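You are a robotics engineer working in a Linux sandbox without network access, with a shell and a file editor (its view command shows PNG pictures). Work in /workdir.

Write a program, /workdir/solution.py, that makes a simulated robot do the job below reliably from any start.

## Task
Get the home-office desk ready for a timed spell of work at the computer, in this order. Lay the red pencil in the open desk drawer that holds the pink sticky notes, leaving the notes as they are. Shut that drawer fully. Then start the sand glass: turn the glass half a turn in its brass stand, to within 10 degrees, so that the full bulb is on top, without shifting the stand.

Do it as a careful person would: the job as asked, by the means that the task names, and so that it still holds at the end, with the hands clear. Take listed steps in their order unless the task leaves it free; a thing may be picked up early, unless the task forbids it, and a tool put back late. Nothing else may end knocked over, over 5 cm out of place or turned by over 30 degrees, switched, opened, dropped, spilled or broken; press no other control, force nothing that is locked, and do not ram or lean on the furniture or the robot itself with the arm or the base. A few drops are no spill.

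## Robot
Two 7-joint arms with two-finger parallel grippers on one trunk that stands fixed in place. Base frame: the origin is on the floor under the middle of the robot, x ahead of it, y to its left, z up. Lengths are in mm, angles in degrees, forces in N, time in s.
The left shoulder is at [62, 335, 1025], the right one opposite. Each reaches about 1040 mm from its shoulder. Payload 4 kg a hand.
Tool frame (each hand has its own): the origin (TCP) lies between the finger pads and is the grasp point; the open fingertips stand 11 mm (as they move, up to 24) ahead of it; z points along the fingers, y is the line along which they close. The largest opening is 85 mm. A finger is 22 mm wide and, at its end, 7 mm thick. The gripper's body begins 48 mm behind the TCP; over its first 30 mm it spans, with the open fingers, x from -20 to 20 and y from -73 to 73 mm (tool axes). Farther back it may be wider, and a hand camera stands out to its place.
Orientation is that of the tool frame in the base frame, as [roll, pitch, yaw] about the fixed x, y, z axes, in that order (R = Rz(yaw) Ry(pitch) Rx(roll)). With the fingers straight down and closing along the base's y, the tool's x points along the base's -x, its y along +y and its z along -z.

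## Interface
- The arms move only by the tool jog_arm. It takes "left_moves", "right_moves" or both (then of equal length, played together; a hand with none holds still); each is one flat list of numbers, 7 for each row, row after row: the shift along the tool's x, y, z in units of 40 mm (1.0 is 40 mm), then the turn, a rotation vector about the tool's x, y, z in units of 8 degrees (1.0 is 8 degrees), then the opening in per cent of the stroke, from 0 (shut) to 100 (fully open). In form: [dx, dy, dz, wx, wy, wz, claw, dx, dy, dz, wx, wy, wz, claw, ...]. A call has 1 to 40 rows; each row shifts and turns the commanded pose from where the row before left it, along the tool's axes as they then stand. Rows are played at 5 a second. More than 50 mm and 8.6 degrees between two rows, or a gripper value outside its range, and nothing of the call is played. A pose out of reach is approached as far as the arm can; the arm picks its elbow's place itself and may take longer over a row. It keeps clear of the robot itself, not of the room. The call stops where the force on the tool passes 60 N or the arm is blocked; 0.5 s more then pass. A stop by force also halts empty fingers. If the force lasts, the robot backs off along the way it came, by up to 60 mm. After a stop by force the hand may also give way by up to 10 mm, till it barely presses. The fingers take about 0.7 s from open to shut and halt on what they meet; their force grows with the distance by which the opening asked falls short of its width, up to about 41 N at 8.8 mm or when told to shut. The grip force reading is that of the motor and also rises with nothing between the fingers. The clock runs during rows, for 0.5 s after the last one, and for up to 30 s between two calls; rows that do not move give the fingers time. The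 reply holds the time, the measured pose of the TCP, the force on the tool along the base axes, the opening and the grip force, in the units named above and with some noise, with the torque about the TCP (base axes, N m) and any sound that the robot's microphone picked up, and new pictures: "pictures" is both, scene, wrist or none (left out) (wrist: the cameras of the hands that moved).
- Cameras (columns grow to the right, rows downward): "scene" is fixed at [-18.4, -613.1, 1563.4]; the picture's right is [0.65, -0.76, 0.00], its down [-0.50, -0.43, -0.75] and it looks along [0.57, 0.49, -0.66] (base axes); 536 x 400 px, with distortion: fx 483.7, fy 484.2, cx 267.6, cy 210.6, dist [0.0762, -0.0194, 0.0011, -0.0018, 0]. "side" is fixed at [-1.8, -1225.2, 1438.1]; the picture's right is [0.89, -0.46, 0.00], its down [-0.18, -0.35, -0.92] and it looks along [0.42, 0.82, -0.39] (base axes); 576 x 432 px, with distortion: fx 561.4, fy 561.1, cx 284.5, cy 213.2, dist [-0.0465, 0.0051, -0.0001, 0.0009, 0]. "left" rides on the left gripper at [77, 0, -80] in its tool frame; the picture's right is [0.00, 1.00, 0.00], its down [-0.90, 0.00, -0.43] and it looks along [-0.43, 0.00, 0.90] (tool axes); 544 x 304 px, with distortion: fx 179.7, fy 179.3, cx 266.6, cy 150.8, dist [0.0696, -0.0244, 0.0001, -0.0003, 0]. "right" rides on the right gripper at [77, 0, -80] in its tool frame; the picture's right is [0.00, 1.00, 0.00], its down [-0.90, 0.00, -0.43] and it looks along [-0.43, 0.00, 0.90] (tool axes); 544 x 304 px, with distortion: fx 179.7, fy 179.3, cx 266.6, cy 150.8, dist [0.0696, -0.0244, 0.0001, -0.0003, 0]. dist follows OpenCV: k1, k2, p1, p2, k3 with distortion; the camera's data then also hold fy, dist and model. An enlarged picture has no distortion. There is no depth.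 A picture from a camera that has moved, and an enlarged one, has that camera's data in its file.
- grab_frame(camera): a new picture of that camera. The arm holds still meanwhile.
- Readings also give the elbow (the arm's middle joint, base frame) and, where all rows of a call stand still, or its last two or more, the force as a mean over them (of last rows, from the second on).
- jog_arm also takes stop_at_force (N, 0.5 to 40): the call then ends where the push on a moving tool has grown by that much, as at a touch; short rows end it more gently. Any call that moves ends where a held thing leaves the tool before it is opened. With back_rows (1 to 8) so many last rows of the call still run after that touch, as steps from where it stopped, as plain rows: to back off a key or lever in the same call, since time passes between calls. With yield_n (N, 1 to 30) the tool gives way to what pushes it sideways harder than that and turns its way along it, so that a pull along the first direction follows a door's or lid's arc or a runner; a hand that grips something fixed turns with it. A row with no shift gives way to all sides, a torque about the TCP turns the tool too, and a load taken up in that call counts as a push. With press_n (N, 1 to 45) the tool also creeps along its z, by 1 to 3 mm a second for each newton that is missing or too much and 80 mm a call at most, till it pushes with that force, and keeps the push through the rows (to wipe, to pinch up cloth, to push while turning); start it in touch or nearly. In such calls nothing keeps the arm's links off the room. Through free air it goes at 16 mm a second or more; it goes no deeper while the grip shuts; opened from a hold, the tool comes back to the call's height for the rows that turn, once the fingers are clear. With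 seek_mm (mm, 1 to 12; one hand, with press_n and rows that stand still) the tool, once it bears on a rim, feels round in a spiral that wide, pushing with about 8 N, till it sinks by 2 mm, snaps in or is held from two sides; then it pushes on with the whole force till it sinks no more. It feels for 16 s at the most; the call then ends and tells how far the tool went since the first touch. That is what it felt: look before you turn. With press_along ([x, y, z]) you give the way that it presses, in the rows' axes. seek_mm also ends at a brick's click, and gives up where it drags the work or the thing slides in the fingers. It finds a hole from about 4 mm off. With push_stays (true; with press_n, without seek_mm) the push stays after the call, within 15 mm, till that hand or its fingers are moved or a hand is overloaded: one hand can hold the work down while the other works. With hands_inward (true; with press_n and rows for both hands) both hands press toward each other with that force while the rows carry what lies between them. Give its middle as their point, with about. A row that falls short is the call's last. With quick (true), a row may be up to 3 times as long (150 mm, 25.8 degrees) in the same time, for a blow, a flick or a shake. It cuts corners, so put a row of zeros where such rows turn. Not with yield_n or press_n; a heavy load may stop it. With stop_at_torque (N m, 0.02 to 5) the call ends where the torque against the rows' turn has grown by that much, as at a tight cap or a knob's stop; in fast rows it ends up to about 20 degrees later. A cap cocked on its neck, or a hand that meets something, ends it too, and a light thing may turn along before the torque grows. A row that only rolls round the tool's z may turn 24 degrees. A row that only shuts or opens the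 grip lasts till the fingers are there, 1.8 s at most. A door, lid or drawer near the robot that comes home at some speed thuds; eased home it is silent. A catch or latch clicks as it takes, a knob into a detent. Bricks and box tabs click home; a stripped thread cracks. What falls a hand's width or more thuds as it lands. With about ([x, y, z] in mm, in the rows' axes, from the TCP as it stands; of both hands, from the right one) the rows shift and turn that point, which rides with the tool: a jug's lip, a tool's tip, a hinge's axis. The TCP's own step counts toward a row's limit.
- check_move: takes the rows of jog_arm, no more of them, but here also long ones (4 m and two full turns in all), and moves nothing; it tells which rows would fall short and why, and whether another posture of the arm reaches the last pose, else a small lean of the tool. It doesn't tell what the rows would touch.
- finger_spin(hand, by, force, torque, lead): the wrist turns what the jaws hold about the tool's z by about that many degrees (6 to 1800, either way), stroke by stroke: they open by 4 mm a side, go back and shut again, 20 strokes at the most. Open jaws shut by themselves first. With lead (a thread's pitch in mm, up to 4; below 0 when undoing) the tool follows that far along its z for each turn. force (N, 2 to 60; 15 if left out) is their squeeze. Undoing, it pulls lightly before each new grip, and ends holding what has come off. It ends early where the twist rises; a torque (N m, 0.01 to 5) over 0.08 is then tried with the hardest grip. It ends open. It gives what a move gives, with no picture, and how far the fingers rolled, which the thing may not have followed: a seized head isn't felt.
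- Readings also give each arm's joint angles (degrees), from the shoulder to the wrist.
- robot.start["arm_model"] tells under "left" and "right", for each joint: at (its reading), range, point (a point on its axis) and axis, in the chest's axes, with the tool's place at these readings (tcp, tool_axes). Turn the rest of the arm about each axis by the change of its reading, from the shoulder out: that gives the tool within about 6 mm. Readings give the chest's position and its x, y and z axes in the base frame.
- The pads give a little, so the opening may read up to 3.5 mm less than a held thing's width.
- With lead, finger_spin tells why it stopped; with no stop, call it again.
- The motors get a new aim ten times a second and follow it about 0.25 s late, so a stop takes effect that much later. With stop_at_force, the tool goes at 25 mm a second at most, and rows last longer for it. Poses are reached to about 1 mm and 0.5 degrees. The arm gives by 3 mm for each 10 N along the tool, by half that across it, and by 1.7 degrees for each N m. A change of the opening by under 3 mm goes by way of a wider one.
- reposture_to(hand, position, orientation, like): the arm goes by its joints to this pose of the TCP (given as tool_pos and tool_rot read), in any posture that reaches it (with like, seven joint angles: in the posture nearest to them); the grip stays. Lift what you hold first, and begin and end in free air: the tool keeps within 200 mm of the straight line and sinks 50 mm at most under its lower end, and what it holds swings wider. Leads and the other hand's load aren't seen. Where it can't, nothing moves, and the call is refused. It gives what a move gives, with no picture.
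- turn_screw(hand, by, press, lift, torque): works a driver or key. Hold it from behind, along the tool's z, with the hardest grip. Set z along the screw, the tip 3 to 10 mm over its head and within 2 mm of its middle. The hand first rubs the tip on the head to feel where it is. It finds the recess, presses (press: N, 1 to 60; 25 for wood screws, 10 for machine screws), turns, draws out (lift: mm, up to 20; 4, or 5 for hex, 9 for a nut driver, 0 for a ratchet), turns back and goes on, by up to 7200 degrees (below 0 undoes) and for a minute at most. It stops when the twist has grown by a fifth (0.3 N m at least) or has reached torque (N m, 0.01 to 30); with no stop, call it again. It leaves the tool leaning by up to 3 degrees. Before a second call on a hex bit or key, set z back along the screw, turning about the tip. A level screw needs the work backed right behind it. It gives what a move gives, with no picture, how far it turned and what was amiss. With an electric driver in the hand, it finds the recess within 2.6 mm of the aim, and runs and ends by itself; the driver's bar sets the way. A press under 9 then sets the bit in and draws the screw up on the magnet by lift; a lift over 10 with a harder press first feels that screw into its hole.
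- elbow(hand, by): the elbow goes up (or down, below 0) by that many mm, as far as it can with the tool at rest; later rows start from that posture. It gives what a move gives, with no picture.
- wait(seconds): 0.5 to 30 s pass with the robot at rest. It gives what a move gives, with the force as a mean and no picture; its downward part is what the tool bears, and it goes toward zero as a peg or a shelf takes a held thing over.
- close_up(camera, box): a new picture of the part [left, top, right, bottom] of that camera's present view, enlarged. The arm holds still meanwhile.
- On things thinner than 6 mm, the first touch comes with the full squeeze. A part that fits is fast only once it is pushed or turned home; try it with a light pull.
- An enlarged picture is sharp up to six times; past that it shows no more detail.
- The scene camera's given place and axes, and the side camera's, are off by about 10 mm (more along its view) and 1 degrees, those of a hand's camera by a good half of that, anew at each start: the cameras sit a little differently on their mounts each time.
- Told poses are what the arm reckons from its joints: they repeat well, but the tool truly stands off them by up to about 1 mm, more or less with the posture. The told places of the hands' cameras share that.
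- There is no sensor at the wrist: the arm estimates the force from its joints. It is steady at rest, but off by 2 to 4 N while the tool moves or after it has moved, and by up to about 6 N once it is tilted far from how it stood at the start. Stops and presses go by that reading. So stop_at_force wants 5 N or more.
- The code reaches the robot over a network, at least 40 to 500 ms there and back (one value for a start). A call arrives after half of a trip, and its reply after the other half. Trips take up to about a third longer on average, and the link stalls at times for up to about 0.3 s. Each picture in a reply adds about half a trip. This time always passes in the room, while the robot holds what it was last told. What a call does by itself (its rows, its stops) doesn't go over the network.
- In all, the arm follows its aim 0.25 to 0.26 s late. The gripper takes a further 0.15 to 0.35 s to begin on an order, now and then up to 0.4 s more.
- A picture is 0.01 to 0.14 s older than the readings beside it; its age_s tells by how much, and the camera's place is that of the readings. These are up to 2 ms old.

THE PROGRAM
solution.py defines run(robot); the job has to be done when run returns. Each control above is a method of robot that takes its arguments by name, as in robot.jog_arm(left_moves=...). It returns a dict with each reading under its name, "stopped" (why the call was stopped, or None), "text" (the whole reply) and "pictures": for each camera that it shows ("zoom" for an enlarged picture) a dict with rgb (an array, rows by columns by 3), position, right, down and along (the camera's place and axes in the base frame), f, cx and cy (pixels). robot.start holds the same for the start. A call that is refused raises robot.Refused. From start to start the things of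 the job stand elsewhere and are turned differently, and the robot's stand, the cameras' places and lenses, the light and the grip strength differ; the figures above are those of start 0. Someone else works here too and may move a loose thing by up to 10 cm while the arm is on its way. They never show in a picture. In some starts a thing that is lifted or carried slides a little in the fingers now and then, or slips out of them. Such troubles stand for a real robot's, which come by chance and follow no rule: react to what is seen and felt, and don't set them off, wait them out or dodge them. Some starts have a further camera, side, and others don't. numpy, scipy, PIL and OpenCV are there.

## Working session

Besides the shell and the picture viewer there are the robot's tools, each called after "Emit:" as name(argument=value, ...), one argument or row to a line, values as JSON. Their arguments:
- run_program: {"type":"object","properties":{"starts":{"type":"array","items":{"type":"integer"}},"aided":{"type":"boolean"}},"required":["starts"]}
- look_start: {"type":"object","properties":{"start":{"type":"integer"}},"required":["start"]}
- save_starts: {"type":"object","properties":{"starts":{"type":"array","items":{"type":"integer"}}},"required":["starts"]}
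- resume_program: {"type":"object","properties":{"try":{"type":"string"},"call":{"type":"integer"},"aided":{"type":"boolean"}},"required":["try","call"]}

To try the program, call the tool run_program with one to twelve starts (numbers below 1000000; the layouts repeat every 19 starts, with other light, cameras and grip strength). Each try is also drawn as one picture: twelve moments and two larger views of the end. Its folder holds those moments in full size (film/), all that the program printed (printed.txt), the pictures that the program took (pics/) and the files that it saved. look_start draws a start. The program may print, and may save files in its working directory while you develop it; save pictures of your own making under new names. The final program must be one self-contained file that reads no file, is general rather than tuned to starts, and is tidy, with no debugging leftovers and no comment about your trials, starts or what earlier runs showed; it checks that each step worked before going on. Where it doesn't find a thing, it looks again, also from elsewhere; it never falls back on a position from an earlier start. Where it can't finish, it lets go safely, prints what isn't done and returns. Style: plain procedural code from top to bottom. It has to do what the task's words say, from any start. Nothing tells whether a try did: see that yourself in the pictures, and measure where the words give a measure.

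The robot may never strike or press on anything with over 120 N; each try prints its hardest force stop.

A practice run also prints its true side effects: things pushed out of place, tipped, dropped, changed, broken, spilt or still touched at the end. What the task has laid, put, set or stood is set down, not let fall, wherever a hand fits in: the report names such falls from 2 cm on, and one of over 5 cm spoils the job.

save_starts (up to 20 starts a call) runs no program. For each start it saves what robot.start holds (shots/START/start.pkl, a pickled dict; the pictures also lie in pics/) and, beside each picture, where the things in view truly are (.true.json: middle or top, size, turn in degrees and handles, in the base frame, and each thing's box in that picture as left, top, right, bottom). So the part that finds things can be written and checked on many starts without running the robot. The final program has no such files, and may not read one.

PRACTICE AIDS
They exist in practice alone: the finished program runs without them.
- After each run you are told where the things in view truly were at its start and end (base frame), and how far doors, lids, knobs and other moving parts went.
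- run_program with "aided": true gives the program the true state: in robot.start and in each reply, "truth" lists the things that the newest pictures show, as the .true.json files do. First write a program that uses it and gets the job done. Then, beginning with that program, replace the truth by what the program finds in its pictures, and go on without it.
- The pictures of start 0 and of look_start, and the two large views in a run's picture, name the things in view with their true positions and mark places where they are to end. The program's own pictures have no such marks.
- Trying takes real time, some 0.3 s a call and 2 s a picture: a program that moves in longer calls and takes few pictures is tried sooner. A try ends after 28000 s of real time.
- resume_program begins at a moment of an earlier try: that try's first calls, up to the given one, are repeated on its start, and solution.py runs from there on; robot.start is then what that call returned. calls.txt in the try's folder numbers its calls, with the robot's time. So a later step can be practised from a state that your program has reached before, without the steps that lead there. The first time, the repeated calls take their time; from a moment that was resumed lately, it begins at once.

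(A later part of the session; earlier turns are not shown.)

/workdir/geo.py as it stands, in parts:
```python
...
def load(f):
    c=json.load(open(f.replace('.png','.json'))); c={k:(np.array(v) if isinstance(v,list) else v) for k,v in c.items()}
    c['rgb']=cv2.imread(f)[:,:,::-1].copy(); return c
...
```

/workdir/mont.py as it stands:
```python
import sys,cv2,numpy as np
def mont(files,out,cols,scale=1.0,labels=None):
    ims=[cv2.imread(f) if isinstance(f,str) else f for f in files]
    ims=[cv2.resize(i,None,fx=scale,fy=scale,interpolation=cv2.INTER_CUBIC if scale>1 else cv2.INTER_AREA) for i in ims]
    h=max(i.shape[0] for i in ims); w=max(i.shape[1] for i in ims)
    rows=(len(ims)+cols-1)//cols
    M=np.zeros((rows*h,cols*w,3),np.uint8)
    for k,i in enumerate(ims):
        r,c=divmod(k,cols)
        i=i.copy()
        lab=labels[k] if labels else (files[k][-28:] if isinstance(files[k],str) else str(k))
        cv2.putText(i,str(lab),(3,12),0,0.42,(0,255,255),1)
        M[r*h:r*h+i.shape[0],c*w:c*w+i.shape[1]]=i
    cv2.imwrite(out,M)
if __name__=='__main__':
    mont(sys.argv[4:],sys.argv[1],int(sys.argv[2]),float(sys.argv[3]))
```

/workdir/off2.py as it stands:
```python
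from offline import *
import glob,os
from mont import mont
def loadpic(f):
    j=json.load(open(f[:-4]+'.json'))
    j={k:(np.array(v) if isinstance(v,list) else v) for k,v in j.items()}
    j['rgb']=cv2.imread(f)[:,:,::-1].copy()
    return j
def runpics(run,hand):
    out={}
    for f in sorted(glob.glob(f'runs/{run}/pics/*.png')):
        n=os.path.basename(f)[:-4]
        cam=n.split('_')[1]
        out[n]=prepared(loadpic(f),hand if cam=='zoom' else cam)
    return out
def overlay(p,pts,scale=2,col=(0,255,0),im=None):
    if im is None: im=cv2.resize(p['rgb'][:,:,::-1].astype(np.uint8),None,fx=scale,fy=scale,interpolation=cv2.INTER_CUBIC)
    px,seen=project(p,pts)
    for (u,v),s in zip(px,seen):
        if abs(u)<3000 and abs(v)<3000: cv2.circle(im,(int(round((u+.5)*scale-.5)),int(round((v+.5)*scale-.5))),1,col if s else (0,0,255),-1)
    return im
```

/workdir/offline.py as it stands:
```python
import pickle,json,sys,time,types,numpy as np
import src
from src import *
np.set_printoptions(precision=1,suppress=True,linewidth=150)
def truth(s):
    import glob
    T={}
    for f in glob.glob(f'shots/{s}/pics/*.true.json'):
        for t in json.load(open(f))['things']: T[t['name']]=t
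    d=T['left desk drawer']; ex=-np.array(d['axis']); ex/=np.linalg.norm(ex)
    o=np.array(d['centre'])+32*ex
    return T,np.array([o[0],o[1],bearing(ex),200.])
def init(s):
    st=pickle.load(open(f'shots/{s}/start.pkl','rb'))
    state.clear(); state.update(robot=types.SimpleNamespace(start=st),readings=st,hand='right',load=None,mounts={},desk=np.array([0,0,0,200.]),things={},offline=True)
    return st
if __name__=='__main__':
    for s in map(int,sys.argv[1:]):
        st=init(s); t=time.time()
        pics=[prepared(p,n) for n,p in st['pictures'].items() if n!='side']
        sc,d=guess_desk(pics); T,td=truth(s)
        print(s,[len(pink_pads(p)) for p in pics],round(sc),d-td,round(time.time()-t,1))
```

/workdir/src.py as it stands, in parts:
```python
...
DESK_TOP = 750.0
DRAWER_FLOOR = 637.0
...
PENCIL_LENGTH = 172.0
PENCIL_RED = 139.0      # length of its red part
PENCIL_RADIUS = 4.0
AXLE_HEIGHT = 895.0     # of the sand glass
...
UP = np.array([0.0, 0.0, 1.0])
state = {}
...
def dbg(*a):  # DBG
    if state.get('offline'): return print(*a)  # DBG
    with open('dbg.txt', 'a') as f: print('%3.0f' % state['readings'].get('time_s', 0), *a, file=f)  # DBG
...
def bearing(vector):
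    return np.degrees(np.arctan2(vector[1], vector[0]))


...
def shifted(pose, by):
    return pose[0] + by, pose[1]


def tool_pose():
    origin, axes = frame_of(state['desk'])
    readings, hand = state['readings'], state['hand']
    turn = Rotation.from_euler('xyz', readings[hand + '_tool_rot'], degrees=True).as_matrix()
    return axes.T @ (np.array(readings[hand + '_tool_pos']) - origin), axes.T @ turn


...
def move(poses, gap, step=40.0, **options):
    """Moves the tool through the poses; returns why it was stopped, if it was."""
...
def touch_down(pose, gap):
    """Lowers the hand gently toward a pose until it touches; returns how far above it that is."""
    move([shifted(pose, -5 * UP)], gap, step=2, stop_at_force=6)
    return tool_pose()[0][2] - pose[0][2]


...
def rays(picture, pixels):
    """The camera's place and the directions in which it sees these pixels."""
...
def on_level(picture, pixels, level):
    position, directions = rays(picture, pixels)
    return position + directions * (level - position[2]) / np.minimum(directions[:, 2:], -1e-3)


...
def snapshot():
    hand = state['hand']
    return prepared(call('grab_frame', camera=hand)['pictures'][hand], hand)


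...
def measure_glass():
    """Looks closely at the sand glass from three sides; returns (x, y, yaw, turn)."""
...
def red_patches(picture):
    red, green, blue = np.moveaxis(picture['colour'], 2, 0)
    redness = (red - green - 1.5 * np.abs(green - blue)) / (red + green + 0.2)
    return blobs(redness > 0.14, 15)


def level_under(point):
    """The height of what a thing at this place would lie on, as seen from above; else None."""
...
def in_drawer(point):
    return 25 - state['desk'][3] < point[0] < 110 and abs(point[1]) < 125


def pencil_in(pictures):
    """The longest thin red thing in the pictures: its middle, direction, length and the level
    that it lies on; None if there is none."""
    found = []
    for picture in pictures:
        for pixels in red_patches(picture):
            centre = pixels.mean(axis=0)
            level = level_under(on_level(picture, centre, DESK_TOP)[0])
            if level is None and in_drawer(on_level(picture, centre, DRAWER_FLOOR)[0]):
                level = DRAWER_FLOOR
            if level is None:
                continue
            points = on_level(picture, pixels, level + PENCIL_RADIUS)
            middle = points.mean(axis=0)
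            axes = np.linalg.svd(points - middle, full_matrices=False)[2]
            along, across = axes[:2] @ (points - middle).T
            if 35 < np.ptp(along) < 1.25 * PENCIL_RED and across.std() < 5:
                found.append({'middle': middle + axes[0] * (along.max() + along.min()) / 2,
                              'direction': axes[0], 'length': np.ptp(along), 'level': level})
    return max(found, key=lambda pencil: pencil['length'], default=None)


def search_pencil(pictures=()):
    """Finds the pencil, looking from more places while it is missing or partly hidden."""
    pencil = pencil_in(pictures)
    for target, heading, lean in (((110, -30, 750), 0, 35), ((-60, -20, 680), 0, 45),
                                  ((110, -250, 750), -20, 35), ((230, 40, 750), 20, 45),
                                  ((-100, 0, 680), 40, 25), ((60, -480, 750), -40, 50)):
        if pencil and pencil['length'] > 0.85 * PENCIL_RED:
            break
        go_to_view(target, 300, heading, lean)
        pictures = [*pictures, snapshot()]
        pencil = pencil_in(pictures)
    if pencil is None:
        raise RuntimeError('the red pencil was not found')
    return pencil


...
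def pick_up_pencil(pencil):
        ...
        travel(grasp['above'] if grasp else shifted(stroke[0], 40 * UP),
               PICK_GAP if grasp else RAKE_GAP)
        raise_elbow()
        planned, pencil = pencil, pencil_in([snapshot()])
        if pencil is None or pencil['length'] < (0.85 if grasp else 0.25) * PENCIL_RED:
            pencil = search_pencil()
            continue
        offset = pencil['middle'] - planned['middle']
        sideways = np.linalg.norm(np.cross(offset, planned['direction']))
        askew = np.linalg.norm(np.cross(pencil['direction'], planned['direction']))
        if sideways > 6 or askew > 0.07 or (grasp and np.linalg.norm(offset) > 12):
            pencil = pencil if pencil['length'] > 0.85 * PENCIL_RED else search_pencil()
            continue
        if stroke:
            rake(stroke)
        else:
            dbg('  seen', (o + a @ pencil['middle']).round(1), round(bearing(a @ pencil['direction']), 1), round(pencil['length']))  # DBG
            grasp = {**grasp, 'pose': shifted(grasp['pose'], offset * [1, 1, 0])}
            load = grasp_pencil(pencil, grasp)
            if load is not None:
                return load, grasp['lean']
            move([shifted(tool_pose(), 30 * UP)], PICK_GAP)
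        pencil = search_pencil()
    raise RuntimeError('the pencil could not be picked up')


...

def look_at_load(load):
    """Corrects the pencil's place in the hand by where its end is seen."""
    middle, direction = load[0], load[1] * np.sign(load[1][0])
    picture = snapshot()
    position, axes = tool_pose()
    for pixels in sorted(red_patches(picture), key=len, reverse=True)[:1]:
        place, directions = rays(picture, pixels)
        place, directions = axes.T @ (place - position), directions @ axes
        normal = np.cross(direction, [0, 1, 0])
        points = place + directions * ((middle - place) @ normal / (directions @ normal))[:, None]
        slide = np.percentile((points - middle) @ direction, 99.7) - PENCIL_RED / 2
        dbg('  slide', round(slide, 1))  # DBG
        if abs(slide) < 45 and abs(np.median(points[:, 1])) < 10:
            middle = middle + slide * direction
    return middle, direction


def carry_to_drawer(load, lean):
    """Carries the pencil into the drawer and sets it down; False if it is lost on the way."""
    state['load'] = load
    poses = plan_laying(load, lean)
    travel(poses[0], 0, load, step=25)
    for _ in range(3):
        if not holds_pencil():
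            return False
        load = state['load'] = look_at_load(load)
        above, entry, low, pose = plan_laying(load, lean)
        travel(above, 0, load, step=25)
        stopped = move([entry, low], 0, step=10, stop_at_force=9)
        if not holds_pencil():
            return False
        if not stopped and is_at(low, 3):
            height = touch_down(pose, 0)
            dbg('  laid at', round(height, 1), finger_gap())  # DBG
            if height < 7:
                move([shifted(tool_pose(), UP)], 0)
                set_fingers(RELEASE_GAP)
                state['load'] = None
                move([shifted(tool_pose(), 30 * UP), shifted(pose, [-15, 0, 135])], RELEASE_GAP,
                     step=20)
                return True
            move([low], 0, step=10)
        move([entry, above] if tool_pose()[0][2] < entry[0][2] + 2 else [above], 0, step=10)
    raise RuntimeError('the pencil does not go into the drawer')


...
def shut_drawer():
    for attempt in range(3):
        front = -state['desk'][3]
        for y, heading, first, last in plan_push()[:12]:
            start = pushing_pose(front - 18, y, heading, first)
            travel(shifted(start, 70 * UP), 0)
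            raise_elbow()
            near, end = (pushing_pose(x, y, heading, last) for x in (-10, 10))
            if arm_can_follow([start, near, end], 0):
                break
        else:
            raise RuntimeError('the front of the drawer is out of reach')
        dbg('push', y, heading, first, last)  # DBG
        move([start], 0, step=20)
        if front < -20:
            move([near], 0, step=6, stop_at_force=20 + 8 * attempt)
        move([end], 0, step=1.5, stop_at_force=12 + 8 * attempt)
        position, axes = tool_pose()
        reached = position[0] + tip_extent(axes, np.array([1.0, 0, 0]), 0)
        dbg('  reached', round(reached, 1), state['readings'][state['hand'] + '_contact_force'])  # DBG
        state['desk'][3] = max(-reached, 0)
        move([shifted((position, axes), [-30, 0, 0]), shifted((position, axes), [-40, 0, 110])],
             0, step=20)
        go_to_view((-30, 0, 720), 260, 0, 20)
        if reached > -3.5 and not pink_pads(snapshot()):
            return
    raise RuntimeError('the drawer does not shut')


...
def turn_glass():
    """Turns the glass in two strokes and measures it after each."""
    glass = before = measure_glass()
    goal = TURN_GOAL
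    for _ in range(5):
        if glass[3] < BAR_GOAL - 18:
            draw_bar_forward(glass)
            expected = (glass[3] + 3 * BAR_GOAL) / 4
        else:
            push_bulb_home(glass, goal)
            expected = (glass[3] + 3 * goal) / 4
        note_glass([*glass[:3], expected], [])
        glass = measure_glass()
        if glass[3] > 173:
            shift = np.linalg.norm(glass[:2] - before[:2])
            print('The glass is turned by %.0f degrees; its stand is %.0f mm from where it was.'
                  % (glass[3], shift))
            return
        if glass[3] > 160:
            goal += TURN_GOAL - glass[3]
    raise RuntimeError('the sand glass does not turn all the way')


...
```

Emit:
run_program(
  starts=[4,6,0,16],
  aided=true,
)

```text
start 4: the program ran to its end; ended at 203 s after 96 calls; force stops 0; side effects: none; picture: runs/008_start4/film.png
truly, at the start (base frame, mm): pencil middle [887.0, 104.0, 754.0], turned -111.0 degrees; left desk drawer floor top [744.0, 42.0, 637.0], turned -45.0 degrees; left desk drawer middle [744.0, 42.0, 656.0], slid to 200.0 (shut 0.0, open 320.0); sand glass frame middle [973.0, 376.0, 895.0], turned to 0.0 degrees (shut 0.0, open 180.0)
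truly, at the end (base frame, mm): pencil middle [917.0, 106.0, 641.0], turned -134.0 degrees; left desk drawer middle [885.0, 183.0, 656.0], slid to -0.0 (shut 0.0, open 320.0); sand glass frame middle [973.0, 376.0, 895.0], turned to 177.9 degrees (shut 0.0, open 180.0); potted succulent middle [982.0, 271.0, 810.0], turned -45.0 degrees; sand glass middle [965.0, 384.0, 828.0], turned -45.0 degrees; computer screen middle [1223.0, 138.0, 1015.0], turned to -0.0 degrees (shut 0.0, open 18.0); sticky notes middle [838.0, 251.0, 642.0], turned -28.0 degrees; one key middle [1029.0, 40.0, 761.0], slid to -0.0 (shut 0.0, open 2.0); esc key middle [1047.0, 51.0, 761.0], slid to -0.0 (shut 0.0, open 2.0); tab key middle [1018.0, 22.0, 761.0], slid to -0.0 (shut 0.0, open 2.0); two key middle [1043.0, 26.0, 761.0], slid to -0.0 (shut 0.0, open 2.0); caps key middle [1006.0, 6.0, 761.0], slid to -0.0 (shut 0.0, open 2.0); sticky notes middle [841.0, 135.0, 642.0], turned -45.0 degrees; function one key middle [1065.0, 34.0, 761.0], slid to -0.0 (shut 0.0, open 2.0)
truly, parts that move: left desk drawer slides from 0 (shut) to 320 (open) mm: 200 at the start, -0 to 200 on the way, -0 at the end; sand glass frame turns from 0 (shut) to 180 (open) degrees: 0 at the start, 0 to 177.9 on the way, 177.9 at the end; ctrl key slides from 0 (shut) to 2 (open) mm: -0 at the start, -0 to -0 on the way, -0 at the end; alt key slides from 0 (shut) to 2 (open) mm: -0 at the start, -0 to -0 on the way, -0 at the end; shift key slides from 0 (shut) to 2 (open) mm: -0 at the start, -0 to -0 on the way, -0 at the end; caps key slides from 0 (shut) to 2 (open) mm: -0 at the start, -0 to -0 on the way, -0 at the end; tab key slides from 0 (shut) to 2 (open) mm: -0 at the start, -0 to -0 on the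 way, -0 at the end; z key slides from 0 (shut) to 2 (open) mm: -0 at the start, -0 to -0 on the way, -0 at the end
The glass is turned by 178 degrees; its stand is 1 mm from where it was.
Done: the pencil is in the drawer, the drawer is shut and the sand glass runs.

start 6: the program ran to its end; ended at 185 s after 94 calls; force stops 0; side effects: none; picture: runs/008_start6/film.png
truly, at the start (base frame, mm): pencil middle [638.0, 145.0, 754.0], turned 165.0 degrees; left desk drawer floor top [455.0, 3.0, 637.0], turned -90.0 degrees; left desk drawer middle [455.0, 3.0, 656.0], slid to 200.0 (shut 0.0, open 320.0); sand glass frame middle [854.0, 46.0, 895.0], turned to 0.0 degrees (shut 0.0, open 180.0); ctrl key middle [574.0, -202.0, 761.0], slid to -0.0 (shut 0.0, open 2.0); alt key middle [574.0, -227.0, 761.0], slid to -0.0 (shut 0.0, open 2.0); shift key middle [594.0, -212.0, 761.0], slid to -0.0 (shut 0.0, open 2.0); caps key middle [615.0, -207.0, 761.0], slid to -0.0 (shut 0.0, open 2.0); z key middle [594.0, -244.0, 761.0], slid to -0.0 (shut 0.0, open 2.0); tab key middle [635.0, -205.0, 761.0], slid to -0.0 (shut 0.0, open 2.0); a key middle [615.0, -234.0, 761.0], slid to -0.0 (shut 0.0, open 2.0); x key middle [594.0, -263.0, 761.0], slid to -0.0 (shut 0.0, open 2.0); q key middle [635.0, -229.0, 761.0], slid to -0.0 (shut 0.0, open 2.0); one key middle [656.0, -200.0, 761.0], slid to -0.0 (shut 0.0, open 2.0); s key middle [615.0, -254.0, 761.0], slid to -0.0 (shut 0.0, open 2.0); space key middle [574.0, -292.0, 761.0], slid to -0.0 (shut 0.0, open 2.0)
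truly, at the end (base frame, mm): pencil middle [624.0, -76.0, 641.0], turned -179.0 degrees; left desk drawer middle [655.0, 3.0, 656.0], slid to -0.0 (shut 0.0, open 320.0); sand glass frame middle [854.0, 46.0, 895.0], turned to 175.7 degrees (shut 0.0, open 180.0); potted succulent middle [786.0, -34.0, 810.0], turned -90.0 degrees; sand glass middle [854.0, 58.0, 828.0], turned -90.0 degrees; computer screen middle [862.0, -268.0, 1015.0], turned to -0.0 degrees (shut 0.0, open 18.0); esc key middle [676.0, -205.0, 761.0], slid to -0.0 (shut 0.0, open 2.0); one key middle [656.0, -200.0, 761.0], slid to -0.0 (shut 0.0, open 2.0); tab key middle [635.0, -205.0, 761.0], slid to -0.0 (shut 0.0, open 2.0); two key middle [656.0, -219.0, 761.0], slid to -0.0 (shut 0.0, open 2.0); caps key middle [615.0, -207.0, 761.0], slid to -0.0 (shut 0.0, open 2.0); sticky notes middle [670.0, 84.0, 642.0], turned -73.0 degrees; function one key middle [676.0, -229.0, 761.0], slid to -0.0 (shut 0.0, open 2.0); shift key middle [594.0, -212.0, 761.0], slid to -0.0 (shut 0.0, open 2.0); q key middle [635.0, -229.0, 761.0], slid to -0.0 (shut 0.0, open 2.0); ctrl key middle [574.0, -202.0, 761.0], slid to -0.0 (shut 0.0, open 2.0)
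truly, parts that move: left desk drawer slides from 0 (shut) to 320 (open) mm: 200 at the start, -0 to 200 on the way, -0 at the end; sand glass frame turns from 0 (shut) to 180 (open) degrees: 0 at the start, 0 to 175.7 on the way, 175.7 at the end; ctrl key slides from 0 (shut) to 2 (open) mm: -0 at the start, -0 to -0 on the way, -0 at the end; alt key slides from 0 (shut) to 2 (open) mm: -0 at the start, -0 to -0 on the way, -0 at the end; shift key slides from 0 (shut) to 2 (open) mm: -0 at the start, -0 to -0 on the way, -0 at the end; caps key slides from 0 (shut) to 2 (open) mm: -0 at the start, -0 to -0 on the way, -0 at the end; z key slides from 0 (shut) to 2 (open) mm: -0 at the start, -0 to -0 on the way, -0 at the end; tab key slides from 0 (shut) to 2 (open) mm: -0 at the start, -0 to -0 on the way, -0 at the end
The glass is turned by 176 degrees; its stand is 0 mm from where it was.
Done: the pencil is in the drawer, the drawer is shut and the sand glass runs.

start 0: the program ran to its end; ended at 151 s after 75 calls; force stops 0; side effects: none; picture: runs/008_start0/film.png
truly, at the start (base frame, mm): pencil middle [547.0, -220.0, 754.0], turned -82.0 degrees; left desk drawer floor top [505.0, -247.0, 637.0], turned -90.0 degrees; left desk drawer middle [505.0, -247.0, 656.0], slid to 200.0 (shut 0.0, open 320.0); sand glass frame middle [904.0, -148.0, 895.0], turned to 0.0 degrees (shut 0.0, open 180.0); ctrl key middle [624.0, -452.0, 761.0], slid to -0.0 (shut 0.0, open 2.0); alt key middle [624.0, -477.0, 761.0], slid to -0.0 (shut 0.0, open 2.0); shift key middle [644.0, -462.0, 761.0], slid to -0.0 (shut 0.0, open 2.0); z key middle [644.0, -494.0, 761.0], slid to -0.0 (shut 0.0, open 2.0); caps key middle [665.0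, -457.0, 761.0], slid to -0.0 (shut 0.0, open 2.0); x key middle [644.0, -513.0, 761.0], slid to -0.0 (shut 0.0, open 2.0); space key middle [624.0, -543.0, 761.0], slid to -0.0 (shut 0.0, open 2.0); a key middle [665.0, -484.0, 761.0], slid to -0.0 (shut 0.0, open 2.0); c key middle [644.0, -533.0, 761.0], slid to -0.0 (shut 0.0, open 2.0); s key middle [665.0, -504.0, 761.0], slid to -0.0 (shut 0.0, open 2.0); tab key middle [685.0, -455.0, 761.0], slid to -0.0 (shut 0.0, open 2.0); v key middle [644.0, -552.0, 761.0], slid to -0.0 (shut 0.0, open 2.0)
truly, at the end (base frame, mm): pencil middle [547.0, -220.0, 754.0], turned -82.0 degrees; left desk drawer floor top [505.0, -247.0, 637.0], turned -90.0 degrees; left desk drawer middle [505.0, -247.0, 656.0], slid to 200.0 (shut 0.0, open 320.0); sand glass frame middle [904.0, -148.0, 895.0], turned to 0.0 degrees (shut 0.0, open 180.0); ctrl key middle [624.0, -452.0, 761.0], slid to -0.0 (shut 0.0, open 2.0); shift key middle [644.0, -462.0, 761.0], slid to -0.0 (shut 0.0, open 2.0); alt key middle [624.0, -477.0, 761.0], slid to -0.0 (shut 0.0, open 2.0); caps key middle [665.0, -457.0, 761.0], slid to -0.0 (shut 0.0, open 2.0); tab key middle [685.0, -455.0, 761.0], slid to -0.0 (shut 0.0, open 2.0); one key middle [706.0, -450.0, 761.0], slid to -0.0 (shut 0.0, open 2.0); z key middle [644.0, -494.0, 761.0], slid to -0.0 (shut 0.0, open 2.0); a key middle [665.0, -484.0, 761.0], slid to -0.0 (shut 0.0, open 2.0); q key middle [685.0, -479.0, 761.0], slid to -0.0 (shut 0.0, open 2.0); two key middle [706.0, -469.0, 761.0], slid to -0.0 (shut 0.0, open 2.0); esc key middle [726.0, -455.0, 761.0], slid to -0.0 (shut 0.0, open 2.0); x key middle [644.0, -513.0, 761.0], slid to -0.0 (shut 0.0, open 2.0)
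truly, parts that move: left desk drawer slides from 0 (shut) to 320 (open) mm: 200 at the start, 200 to 200 on the way, 200 at the end; sand glass frame turns from 0 (shut) to 180 (open) degrees: 0 at the start, 0 to 0 on the way, 0 at the end; ctrl key slides from 0 (shut) to 2 (open) mm: -0 at the start, -0 to -0 on the way, -0 at the end; alt key slides from 0 (shut) to 2 (open) mm: -0 at the start, -0 to -0 on the way, -0 at the end; shift key slides from 0 (shut) to 2 (open) mm: -0 at the start, -0 to -0 on the way, -0 at the end; z key slides from 0 (shut) to 2 (open) mm: -0 at the start, -0 to -0 on the way, -0 at the end; caps key slides from 0 (shut) to 2 (open) mm: -0 at the start, -0 to -0 on the way, -0 at the end; x key slides from 0 (shut) to 2 (open) mm: -0 at the start, -0 to -0 on the way, -0 at the end
Stopped: the pencil could not be picked up. Not done: lay the pencil in the drawer; shut the drawer; turn the sand glass.

start 16: the program ran to its end; ended at 166 s after 85 calls; force stops 0; side effects: none; picture: runs/008_start16/film.png
truly, at the start (base frame, mm): pencil middle [801.0, -99.0, 754.0], turned -107.0 degrees; left desk drawer floor top [555.0, -97.0, 637.0], turned -90.0 degrees; left desk drawer middle [555.0, -97.0, 656.0], slid to 200.0 (shut 0.0, open 320.0); sand glass frame middle [954.0, -65.0, 895.0], turned to 0.0 degrees (shut 0.0, open 180.0)
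truly, at the end (base frame, mm): pencil middle [768.0, -181.0, 641.0], turned -179.0 degrees; left desk drawer middle [755.0, -97.0, 656.0], slid to -0.0 (shut 0.0, open 320.0); sand glass frame middle [954.0, -65.0, 895.0], turned to 175.3 degrees (shut 0.0, open 180.0); potted succulent middle [886.0, -145.0, 810.0], turned -90.0 degrees; sand glass middle [954.0, -53.0, 828.0], turned -90.0 degrees; dishwasher start button middle [462.0, 696.0, 837.0], slid to -0.0 (shut 0.0, open 2.0); computer screen middle [962.0, -368.0, 1015.0], turned to -0.0 degrees (shut 0.0, open 18.0); dishwasher power button middle [462.0, 756.0, 837.0], slid to -0.0 (shut 0.0, open 2.0); esc key middle [776.0, -305.0, 761.0], slid to -0.0 (shut 0.0, open 2.0); one key middle [756.0, -300.0, 761.0], slid to -0.0 (shut 0.0, open 2.0); tab key middle [735.0, -305.0, 761.0], slid to -0.0 (shut 0.0, open 2.0); two key middle [756.0, -319.0, 761.0], slid to -0.0 (shut 0.0, open 2.0); caps key middle [715.0, -307.0, 761.0], slid to -0.0 (shut 0.0, open 2.0); function one key middle [776.0, -329.0, 761.0], slid to -0.0 (shut 0.0, open 2.0); sticky notes middle [770.0, -16.0, 642.0], turned -73.0 degrees; shift key middle [694.0, -312.0, 761.0], slid to -0.0 (shut 0.0, open 2.0)
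truly, parts that move: left desk drawer slides from 0 (shut) to 320 (open) mm: 200 at the start, -0 to 200 on the way, -0 at the end; sand glass frame turns from 0 (shut) to 180 (open) degrees: 0 at the start, 0 to 175.3 on the way, 175.3 at the end; dishwasher start button slides from 0 (shut) to 2 (open) mm: -0 at the start, -0 to -0 on the way, -0 at the end; dishwasher power button slides from 0 (shut) to 2 (open) mm: -0 at the start, -0 to -0 on the way, -0 at the end; ctrl key slides from 0 (shut) to 2 (open) mm: -0 at the start, -0 to -0 on the way, -0 at the end; alt key slides from 0 (shut) to 2 (open) mm: -0 at the start, -0 to -0 on the way, -0 at the end; shift key slides from 0 (shut) to 2 (open) mm: -0 at the start, -0 to -0 on the way, -0 at the end; caps key slides from 0 (shut) to 2 (open) mm: -0 at the start, -0 to -0 on the way, -0 at the end
The glass is turned by 175 degrees; its stand is 0 mm from where it was.
Done: the pencil is in the drawer, the drawer is shut and the sand glass runs.
```

```bash
cd /workdir; for s in 4 6 0 16; do echo "=== $s"; f=$(find runs/008_start$s -name dbg.txt); cut -c1-170 $f | head -40; done
```

```text
=== 4
 20 rough desk [769.4  66.7  45.1 200. ] lead 1.94
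 43 desk [764.4  64.   44.9 198.3] mount [ 1.48  0.41 -5.24  0.09  0.39  0.17] agree 0.98
 43 spot glass [363.1  72.5   0.   -0.1] 0.75
 43   plant rel [[-65.0, -77.0]]
 43 pencil [112.8 -58.7 754. ] base [885.7 102.1 754. ] 69.2 137 None
 43   rake plan 130 0 34 10 22
 54    short by [0.3 0.  2.5] [11.0, 74.3, -12.0, 37.2, 10.8, 35.1, 3.0]
 54   rake touch -2.5
 60    short by [ 0.1 -1.1 -1.7] [10.9, 68.7, -10.7, 40.8, 10.1, 61.4, 2.7]
 65 pencil [ 57.1  60.3 754. ] base [762.3 146.9 754. ] -111.0 137 (24, 15, -3, 0, 70.1, 716)
 69   seen [762.1 146.  754. ] -110.8 138
 74   touch at -0.3
 75   gap 6.8
 77   lay 102 -76 -20 room 10.3 way 12.4 (38, 0.2, 692)
 80   slide -74.1
 80   lay 102 -76 -20 room 10.3 way 12.4 (38, 0.2, 692)
 93    short by [ 0.8 -0.5  3.9] [33.7, 77.1, 8.0, 46.6, 5.0, 34.3, -84.5]
 93   laid at -1.1 6.8
 99    short by [-0.3  1.  -2.9] [35.6, 64.6, 8.6, 49.2, 4.7, 44.4, -83.5]
101 after laying [-66.46 -77.84 641.  ] -179 135
104 push 0 0 14 35
115    short by [-4.5 -0.6 -2.5] [43.0, 80.6, 22.8, 37.5, 13.7, 60.1, -91.1]
119    short by [-8.6 -1.1 -0.8] [41.8, 80.7, 22.9, 37.3, 13.8, 59.2, -90.2]
119   reached 1.3 [-13.2, -8.6, 1.8]
122    short by [12.8  1.1  3.5] [45.2, 70.0, 23.7, 41.2, 14.3, 65.8, -88.1]
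135    short by [ 0.2 -0.1  2. ] [22.8, 55.5, 15.3, 41.0, 39.9, 60.8, -75.0]
135 glass [368.6  73.5   0.2  -0. ] 0.98 base [973.7 376.2   0. ] true 0.0 [973.0, 376.0, 895.0]
135   plant rel []
135   stroke on_bar -6 78 (-20, 64, 37.8, 681)
169 glass [368.4  72.6  -0.3  79.1] 0.84 base [974.1 375.4   0. ] true 78.4 [973.0, 376.0, 895.0]
169   plant rel []
169   stroke on_bulb 70 178 (-20, 55, 17.4, 648)
196    short by [-2.1 -0.7 -1. ] [20.9, 38.2, 12.4, 90.7, 106.4, 28.8, -130.2]
200    short by [2.  1.3 2.6] [15.7, 55.4, -5.0, 41.0, 58.3, 64.8, -79.4]
202 glass [368.2  74.2   0.3 177.9] 0.99 base [972.8 376.4   0. ] true 177.9 [973.0, 376.0, 895.0]
202   plant rel []
=== 6
 18 rough desk [482.6   8.4   0.3 200. ] lead 2.36
 41 desk [485.1   2.8  -0.  198.1] mount [-4.33 -0.45 -1.64  0.14 -0.2  -0.36] agree 0.99
 41 spot glass [363.8  40.9   0.   -0.1] 1.0
 41   plant rel [[-63.0, -78.0]]
 41 pencil [152.3 142.9 754. ] base [637.4 145.7 754. ] 164.9 137 None
 41   rake plan 40 0 34 10 14
 50    short by [ 0.5 -0.4  2.8] [30.1, 64.4, -6.6, 60.5, -139.9, -72.7, 53.3]
 50   rake touch -2.2
 53    short by [-0.4 -0.7 -1.9] [17.1, 59.0, -18.2, 65.8, -151.0, -62.1, 62.7]
 58 pencil [207.3  96.2 754. ] base [692.4  99.  754. ] -177.8 136 (2, 15, 0, 0, 36.5, 607)
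 62   seen [689.1  97.7 754. ] -178.8 137
 66   touch at 0.4
 68   gap 6.8
 70   lay 102 -79 -14 room 11.7 way 12.4 (-38, 0.2, 692)
 74   slide -1.0
 74   lay 102 -79 -14 room 11.6 way 12.4 (-38, 0.2, 692)
 88   laid at -0.5 6.5
 95 after laying [-65.81 -79.95 641.  ] -180 134
 98 push 0 0 14 35
109    short by [-4.1 -0.8 -1.4] [92.3, 69.4, 53.0, 118.3, -121.8, 18.5, 48.6]
113    short by [-7.8 -0.7 -0.6] [88.7, 67.9, 50.8, 115.9, -119.0, 16.0, 48.8]
113   reached 2.1 [-18.2, 2.4, -3.1]
116    short by [8.5 2.1 1.8] [80.8, 41.0, 30.5, 120.2, -112.2, -11.7, 54.2]
126 glass [368.4  41.9  -0.1   0.2] 0.93 base [853.5  44.7   0. ] true 0.0 [854.0, 46.0, 895.0]
126   plant rel [[-71.0, -81.0]]
126   stroke on_bar -6 78 (-16, 55, 25.1, 637)
156 glass [366.9  43.3   0.4  79.5] 0.67 base [852.   46.1   0. ] true 78.2 [854.0, 46.0, 895.0]
156   plant rel [[-70.0, -83.0]]
156   stroke on_bulb 70 178 (-24, 55, 25.1, 534)
184 glass [368.6  41.8  -0.1 175.8] 0.95 base [853.7  44.6   0. ] true 175.7 [854.0, 46.0, 895.0]
184   plant rel [[-72.0, -80.0]]
=== 0
 18 rough desk [ 524.2 -247.4    0.3  200. ] lead 1.92
 44 desk [ 534.  -247.2   -0.2  197.8] mount [-0.12  9.06  9.13  0.01  0.58  0.32] agree 0.98
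 44 spot glass [359.   96.    0.   -0.1] 1.0
 44   plant rel [[-60.0, -75.0]]
 44 pencil [ 13.4  22.3 754. ] base [ 547.5 -225.   754. ] -82.0 137 (-82, 15, 0, 0, 80.8, 525)
 55 pencil [ 13.1  19.3 754. ] base [ 547.2 -228.   754. ] -82.2 128 (-82, 15, 0, 0, 83.7, 524)
 64 pencil [ 12.6  19.7 754. ] base [ 546.7 -227.5  754. ] -82.2 126 (-82, 15, 0, 0, 83.3, 524)
 73 pencil [ 12.7  18.9 754. ] base [ 546.8 -228.4  754. ] -82.3 128 (-82, 15, 0, 0, 84.1, 524)
 81 pencil [ 12.8  19.7 754. ] base [ 546.9 -227.6  754. ] -82.2 128 (-82, 15, 0, 0, 83.3, 524)
 89 pencil [ 12.7  20.3 754. ] base [ 546.8 -227.   754. ] -82.2 129 (-82, 15, 0, 0, 82.8, 524)
 97 pencil [ 12.8  19.6 754. ] base [ 546.9 -227.7  754. ] -82.2 128 (-82, 15, 0, 0, 83.4, 524)
105 pencil [ 12.7  20.2 754. ] base [ 546.8 -227.   754. ] -82.2 129 (-82, 15, 0, 0, 82.8, 524)
113 pencil [ 12.9  19.3 754. ] base [ 547.  -227.9  754. ] -82.2 126 (-82, 15, 0, 0, 83.7, 524)
121 pencil [ 12.8  19.6 754. ] base [ 546.9 -227.7  754. ] -82.2 128 (-82, 15, 0, 0, 83.4, 524)
129 pencil [ 13.   18.9 754. ] base [ 547.1 -228.4  754. ] -82.3 127 (-82, 15, 0, 0, 84.1, 524)
137 pencil [ 12.5  20.6 754. ] base [ 546.6 -226.7  754. ] -82.2 128 (-82, 15, 0, 0, 82.5, 524)
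=== 16
 18 rough desk [588.  -94.6   0.1 200. ] lead 1.84
 36 desk [584.7 -97.6  -0.2 198. ] mount [ 2.44 -1.68 -8.34 -0.52 -0.16  0.19] agree 0.98
 36 spot glass [368.8  34.3   0.   -0. ] 0.94
 36   plant rel [[-68.0, -79.0]]
 36 pencil [215.6  -7.6 754. ] base [ 800.3 -105.9  754. ] -107.4 135 (73, 30, 0, 30, 10.9, 687)
 43   seen [ 799.5 -104.4  754. ] -107.2 136
 47   touch at -0.9
 49   gap 7.6
 50   lay 145 -82 -20 room 12.3 way 9.9 (55, 0.2, 692)
 55   slide -1.8
 55   lay 145 -82 -20 room 12.3 way 10.3 (55, 0.2, 692)
 68   laid at -1.6 6.9
 74 after laying [-29.15 -84.41 641.  ] -179 119
 80 push 0 0 14 35
 90    short by [-4.4  1.1 -2.4] [29.1, 55.8, -10.4, 116.2, 127.8, 34.0, -158.3]
 94   reached 1.8 [-3.1, 0.6, -2.4]
 97    short by [-1.6 -0.4  1.2] [30.3, 38.6, -12.9, 121.8, 107.4, 31.2, -140.8]
107 glass [367.9  32.5  -0.1  -0.2] 0.95 base [952.7 -66.1   0. ] true 0.0 [954.0, -65.0, 895.0]
107   plant rel [[-72.0, -80.0]]
107   stroke on_bar -6 78 (-8, 72, 18.7, 713)
123    short by [-0.7 -0.7 -2. ] [37.5, 55.1, 5.9, 76.8, 107.9, 40.3, -134.2]
137 glass [366.8  37.1   0.7  80. ] 0.7 base [951.6 -61.5   0. ] true 77.5 [954.0, -65.0, 895.0]
137   plant rel [[-72.0, -85.0]]
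137   stroke on_bulb 71 178 (-20, 55, 21.9, 697)
165 glass [367.9  32.8  -0.3 175. ] 0.93 base [952.7 -65.9   0. ] true 175.3 [954.0, -65.0, 895.0]
165   plant rel [[-73.0, -80.0]]
```

```bash
cd /workdir; ls runs/008_start0/pics/*.png | xargs -n1 basename | tr '\n' ' '; echo; ls runs/008_start4/pics/*.png | xargs -n1 basename | tr '\n' ' '; A=($(ls runs/008_start0/pics/*.png)); B=($(ls runs/008_start4/pics/*.png)); python3 mont.py v/a.png 3 1 ${A[@]:10:3} ${B[@]:9:9}
```

```text
000_left.png 000_right.png 000_scene.png 000_side.png 006_right.png 009_right.png 011_right.png 014_right.png 017_right.png 019_right.png 023_right.png 026_right.png 030_right.png 032_right.png 036_right.png 039_right.png 042_right.png 045_right.png 048_right.png 051_right.png 054_right.png 057_right.png 060_right.png 063_right.png 066_right.png 069_right.png 072_right.png 075_right.png 078_right.png 081_right.png 084_right.png 087_right.png 090_right.png 093_right.png 
000_left.png 000_right.png 000_scene.png 000_side.png 006_left.png 009_left.png 011_left.png 014_left.png 016_left.png 019_left.png 023_left.png 030_left.png 034_left.png 042_left.png 052_left.png 064_left.png 066_left.png 067_zoom.png 070_left.png 071_zoom.png 073_left.png 074_zoom.png 088_left.png 089_zoom.png 091_left.png 092_zoom.png 095_left.png 096_zoom.png 109_left.png 110_zoom.png 112_left.png 113_zoom.png 118_left.png 119_zoom.png 
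```

View /workdir/v/a.png

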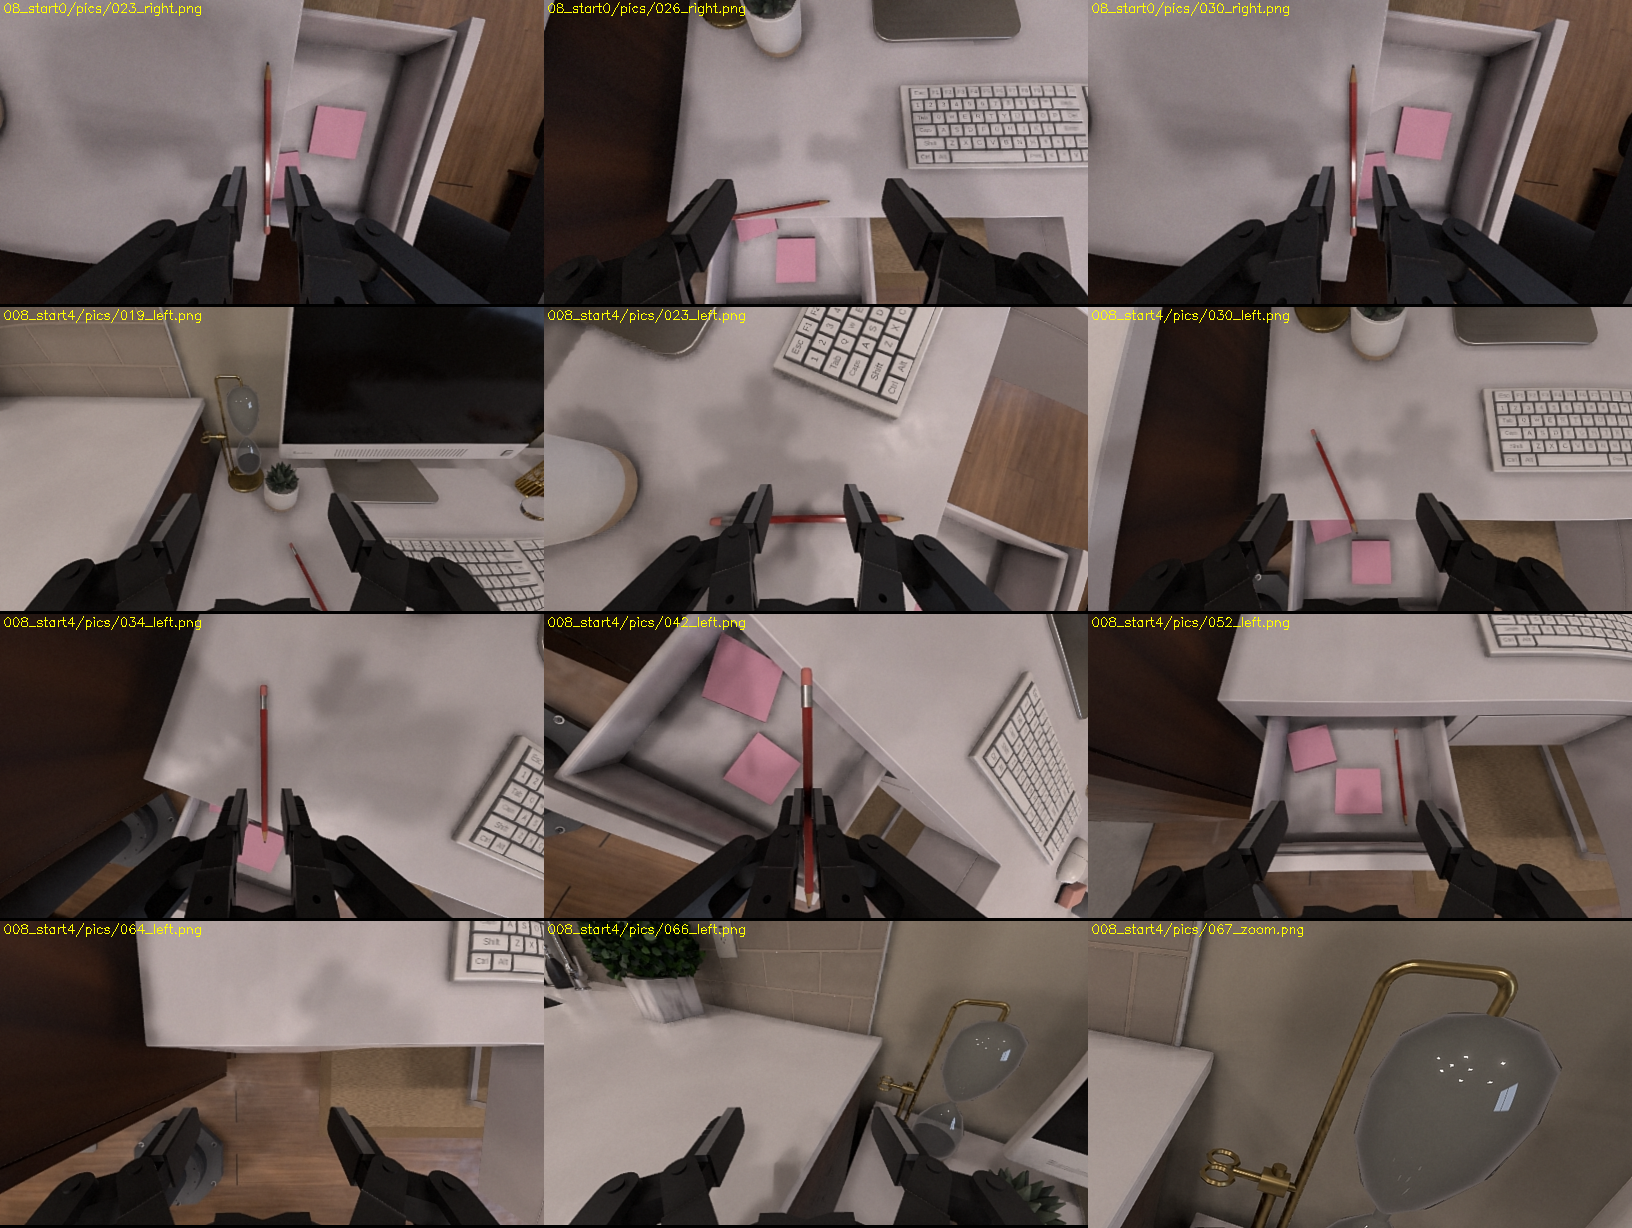

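```bash
cd /workdir; python3 - <<'EOF'
s=open('src.py').read()
a=s.index('def pencil_in(pictures):'); b=s.index('def search_pencil(')
s=s[:a]+'''def line_through(points):
    """The middle, direction and length of a stripe of points, and its half width."""
    centre = points.mean(axis=0)
    axes = np.linalg.svd(points - centre, full_matrices=False)[2]
    along, across = axes[:2] @ (points - centre).T
    return {'middle': centre + axes[0] * (along.max() + along.min()) / 2, 'direction': axes[0],
            'length': np.ptp(along), 'spread': across.std()}


def pencil_in(pictures):
    """The longest thin red thing in the pictures: its middle, direction, length and the level
    that it lies on; None if there is none. Highlights and fingers may cut it into pieces."""
    found = []
    for picture in pictures:
        patches = red_patches(picture)
        for pixels in patches:
            centre = pixels.mean(axis=0)
            level = level_under(on_level(picture, centre, DESK_TOP)[0])
            if level is None and in_drawer(on_level(picture, centre, DRAWER_FLOOR)[0]):
                level = DRAWER_FLOOR
            if level is None:
                continue
            piece = line_through(on_level(picture, pixels, level + PENCIL_RADIUS))
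            if piece['length'] < 30 or piece['spread'] > 5:
                continue
            pieces = []
            for points in (on_level(picture, other, level + PENCIL_RADIUS) for other in patches):
                offsets = points - piece['middle']
                along = np.abs(offsets @ piece['direction'])
                across = np.linalg.norm(np.cross(offsets, piece['direction']), axis=1)
                if along.max() < PENCIL_LENGTH and (across < 9 + 0.04 * along).mean() > 0.9:
                    pieces.append(points)
            pencil = line_through(np.vstack(pieces)) if pieces else piece
            if pencil['length'] < 1.05 * PENCIL_LENGTH:
                found.append({**pencil, 'level': level})
    return max(found, key=lambda pencil: pencil['length'], default=None)


'''+s[b:]
s=s.replace('"""The middle, direction and length of a stripe of points, and its half width."""','"""The middle, direction and length of a stripe of points, and their spread across it."""')
a=s.index('def look_at_load('); b=s.index('def carry_to_drawer(')
s=s[:a]+'''def look_at_load(load):
    """Corrects the pencil's place in the hand by where its forward end is seen."""
    middle, direction = load[0], load[1] * np.sign(load[1][0])
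    picture = snapshot()
    position, axes = tool_pose()
    normal = np.cross(direction, [0, 1, 0])
    slides = []
    for pixels in red_patches(picture):
        place, directions = rays(picture, pixels)
        place, directions = axes.T @ (place - position), directions @ axes
        points = place + directions * ((middle - place) @ normal / (directions @ normal))[:, None]
        if np.percentile(np.abs(points[:, 1]), 90) < 9:
            slides.append(((points - middle) @ direction).max() - PENCIL_RED_END)
    dbg('  slide', np.round(slides))  # DBG
    slide = max((slide for slide in slides if abs(slide) < 50), default=0)
    return middle + slide * direction, direction


'''+s[b:]
s=s.replace("PENCIL_RADIUS = 4.0","PENCIL_RED_END = 80.0   # from its middle to where the red ends, at the point or the eraser\nPENCIL_RADIUS = 4.0")
s=s.replace("move([shifted(pose, -5 * UP)], gap, step=2, stop_at_force=6)","move([shifted(pose, -9 * UP)], gap, step=2, stop_at_force=6)")
s=s.replace("for x in (-10, 10))","for x in (-10, 18))").replace("stop_at_force=12 + 8 * attempt","stop_at_force=10 + 8 * attempt").replace("reached > -3.5","reached > -2")
s=s.replace("""        move([end], 0, step=1.5,""","""        dbg('  push force', state['readings'][state['hand'] + '_contact_force'])  # DBG
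        move([end], 0, step=1.5,""")
s=s.replace('''        glass = measure_glass()
        if glass[3] > 173:
            shift = np.linalg.norm(glass[:2] - before[:2])
''','''        glass = measure_glass()
        shift = np.linalg.norm(glass[:2] - before[:2])
        if shift < 7:       # the stand is measured best while the glass is upright
            glass[:3] = before[:3]
        if glass[3] > 173:
''')
open('src.py','w').write(s)
EOF
cat > t8.py <<'EOF'
from off2 import *
for run,s,hand,desk,m in (('008_start0',0,'right',[534,-247.2,-0.2,197.8],[-0.12,9.06,9.13,0.01,0.58,0.32]),('008_start4',4,'left',[764.4,64,44.9,198.3],[1.48,0.41,-5.24,0.09,0.39,0.17])):
    init(s); state['hand']=hand; state['desk']=np.array(desk); state['mounts'][hand]=np.array(m)
    P=runpics(run,hand)
    for k in list(P)[4:15]:
        p=pencil_in([P[k]]); print(k,p and (p['middle'],round(bearing(p['direction']),1),round(p['length']),round(p['spread'],1),p['level']))
EOF
python3 t8.py; cp src.py solution.py
```

```text
006_right (array([ 13.4,  22.3, 754. ]), np.float64(-82.0), 132, np.float64(1.9), 750.0)
009_right (array([ 13.4,  22.1, 754. ]), np.float64(-82.0), 137, np.float64(2.2), 750.0)
011_right (array([ 13.4,  22.2, 754. ]), np.float64(-81.8), 137, np.float64(2.3), 750.0)
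014_right (array([ 12.3,  21.3, 754. ]), np.float64(-82.0), 134, np.float64(1.9), 750.0)
017_right (array([ 12.6,  24.3, 754. ]), np.float64(-82.1), 135, np.float64(1.8), 750.0)
019_right None
023_right (array([ 11. ,  37.1, 754. ]), np.float64(-81.7), 164, np.float64(2.0), 750.0)
026_right (array([ 13.2,  19.3, 754. ]), np.float64(-82.0), 128, np.float64(1.8), 750.0)
030_right (array([ 12.7,  24.2, 754. ]), np.float64(-82.3), 138, np.float64(1.9), 750.0)
032_right (array([ 12.6,  19.7, 754. ]), np.float64(-82.0), 126, np.float64(1.8), 750.0)
036_right (array([ 13.2,  23.7, 754. ]), np.float64(-81.9), 137, np.float64(1.9), 750.0)
006_left (array([111.7, -59.6, 754. ]), np.float64(24.6), 132, np.float64(2.0), 750.0)
009_left (array([ 93.8, -67.7, 754. ]), np.float64(-155.7), 95, np.float64(2.3), 750.0)
011_left (array([112.8, -58.7, 754. ]), np.float64(24.3), 137, np.float64(2.1), 750.0)
014_left (array([113.9, -58.8, 754. ]), np.float64(-155.7), 137, np.float64(2.3), 750.0)
016_left (array([120.8, -55.1, 754. ]), np.float64(-155.5), 158, np.float64(2.1), 750.0)
019_left (array([129.9, -49.7, 754. ]), np.float64(-155.4), 91, np.float64(2.0), 750.0)
023_left (array([120.2, -54.7, 754. ]), np.float64(-155.2), 161, np.float64(1.9), 750.0)
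030_left (array([ 57.1,  60.3, 754. ]), np.float64(-155.9), 137, np.float64(2.0), 750.0)
034_left (array([ 66.8,  64.5, 754. ]), np.float64(-155.8), 161, np.float64(1.9), 750.0)
042_left None
052_left (array([-66.5, -77.8, 641. ]), np.float64(-179.2), 135, np.float64(2.0), 637.0)
```

```bash
cd /workdir; python3 - <<'EOF'
s=open('src.py').read()
s=s.replace('''        sideways = np.linalg.norm(np.cross(offset, planned['direction']))
        askew = np.linalg.norm(np.cross(pencil['direction'], planned['direction']))
        if sideways > 6 or askew > 0.07 or (grasp and np.linalg.norm(offset) > 12):
''','''        sideways = offset - offset @ planned['direction'] * planned['direction']
        askew = np.linalg.norm(np.cross(pencil['direction'], planned['direction']))
        if np.linalg.norm(sideways) > 6 or askew > 0.07 or (grasp and np.linalg.norm(offset) > 20):
''')
s=s.replace("shifted(grasp['pose'], offset * [1, 1, 0])","shifted(grasp['pose'], sideways)")
open('src.py','w').write(s)
EOF
cp src.py solution.py
cat > show.sh <<'EOF'
#!/bin/bash
# show.sh RUN [pattern]
for d in $(ls -d runs/$1_start* | sort -t t -k3 -n); do echo "=== $d"; f=$(find $d -name dbg.txt); grep -E "${2:-.}" $f | cut -c1-150 | head -${3:-40}; done
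EOF
chmod +x show.sh
```

```text
(no output)
```

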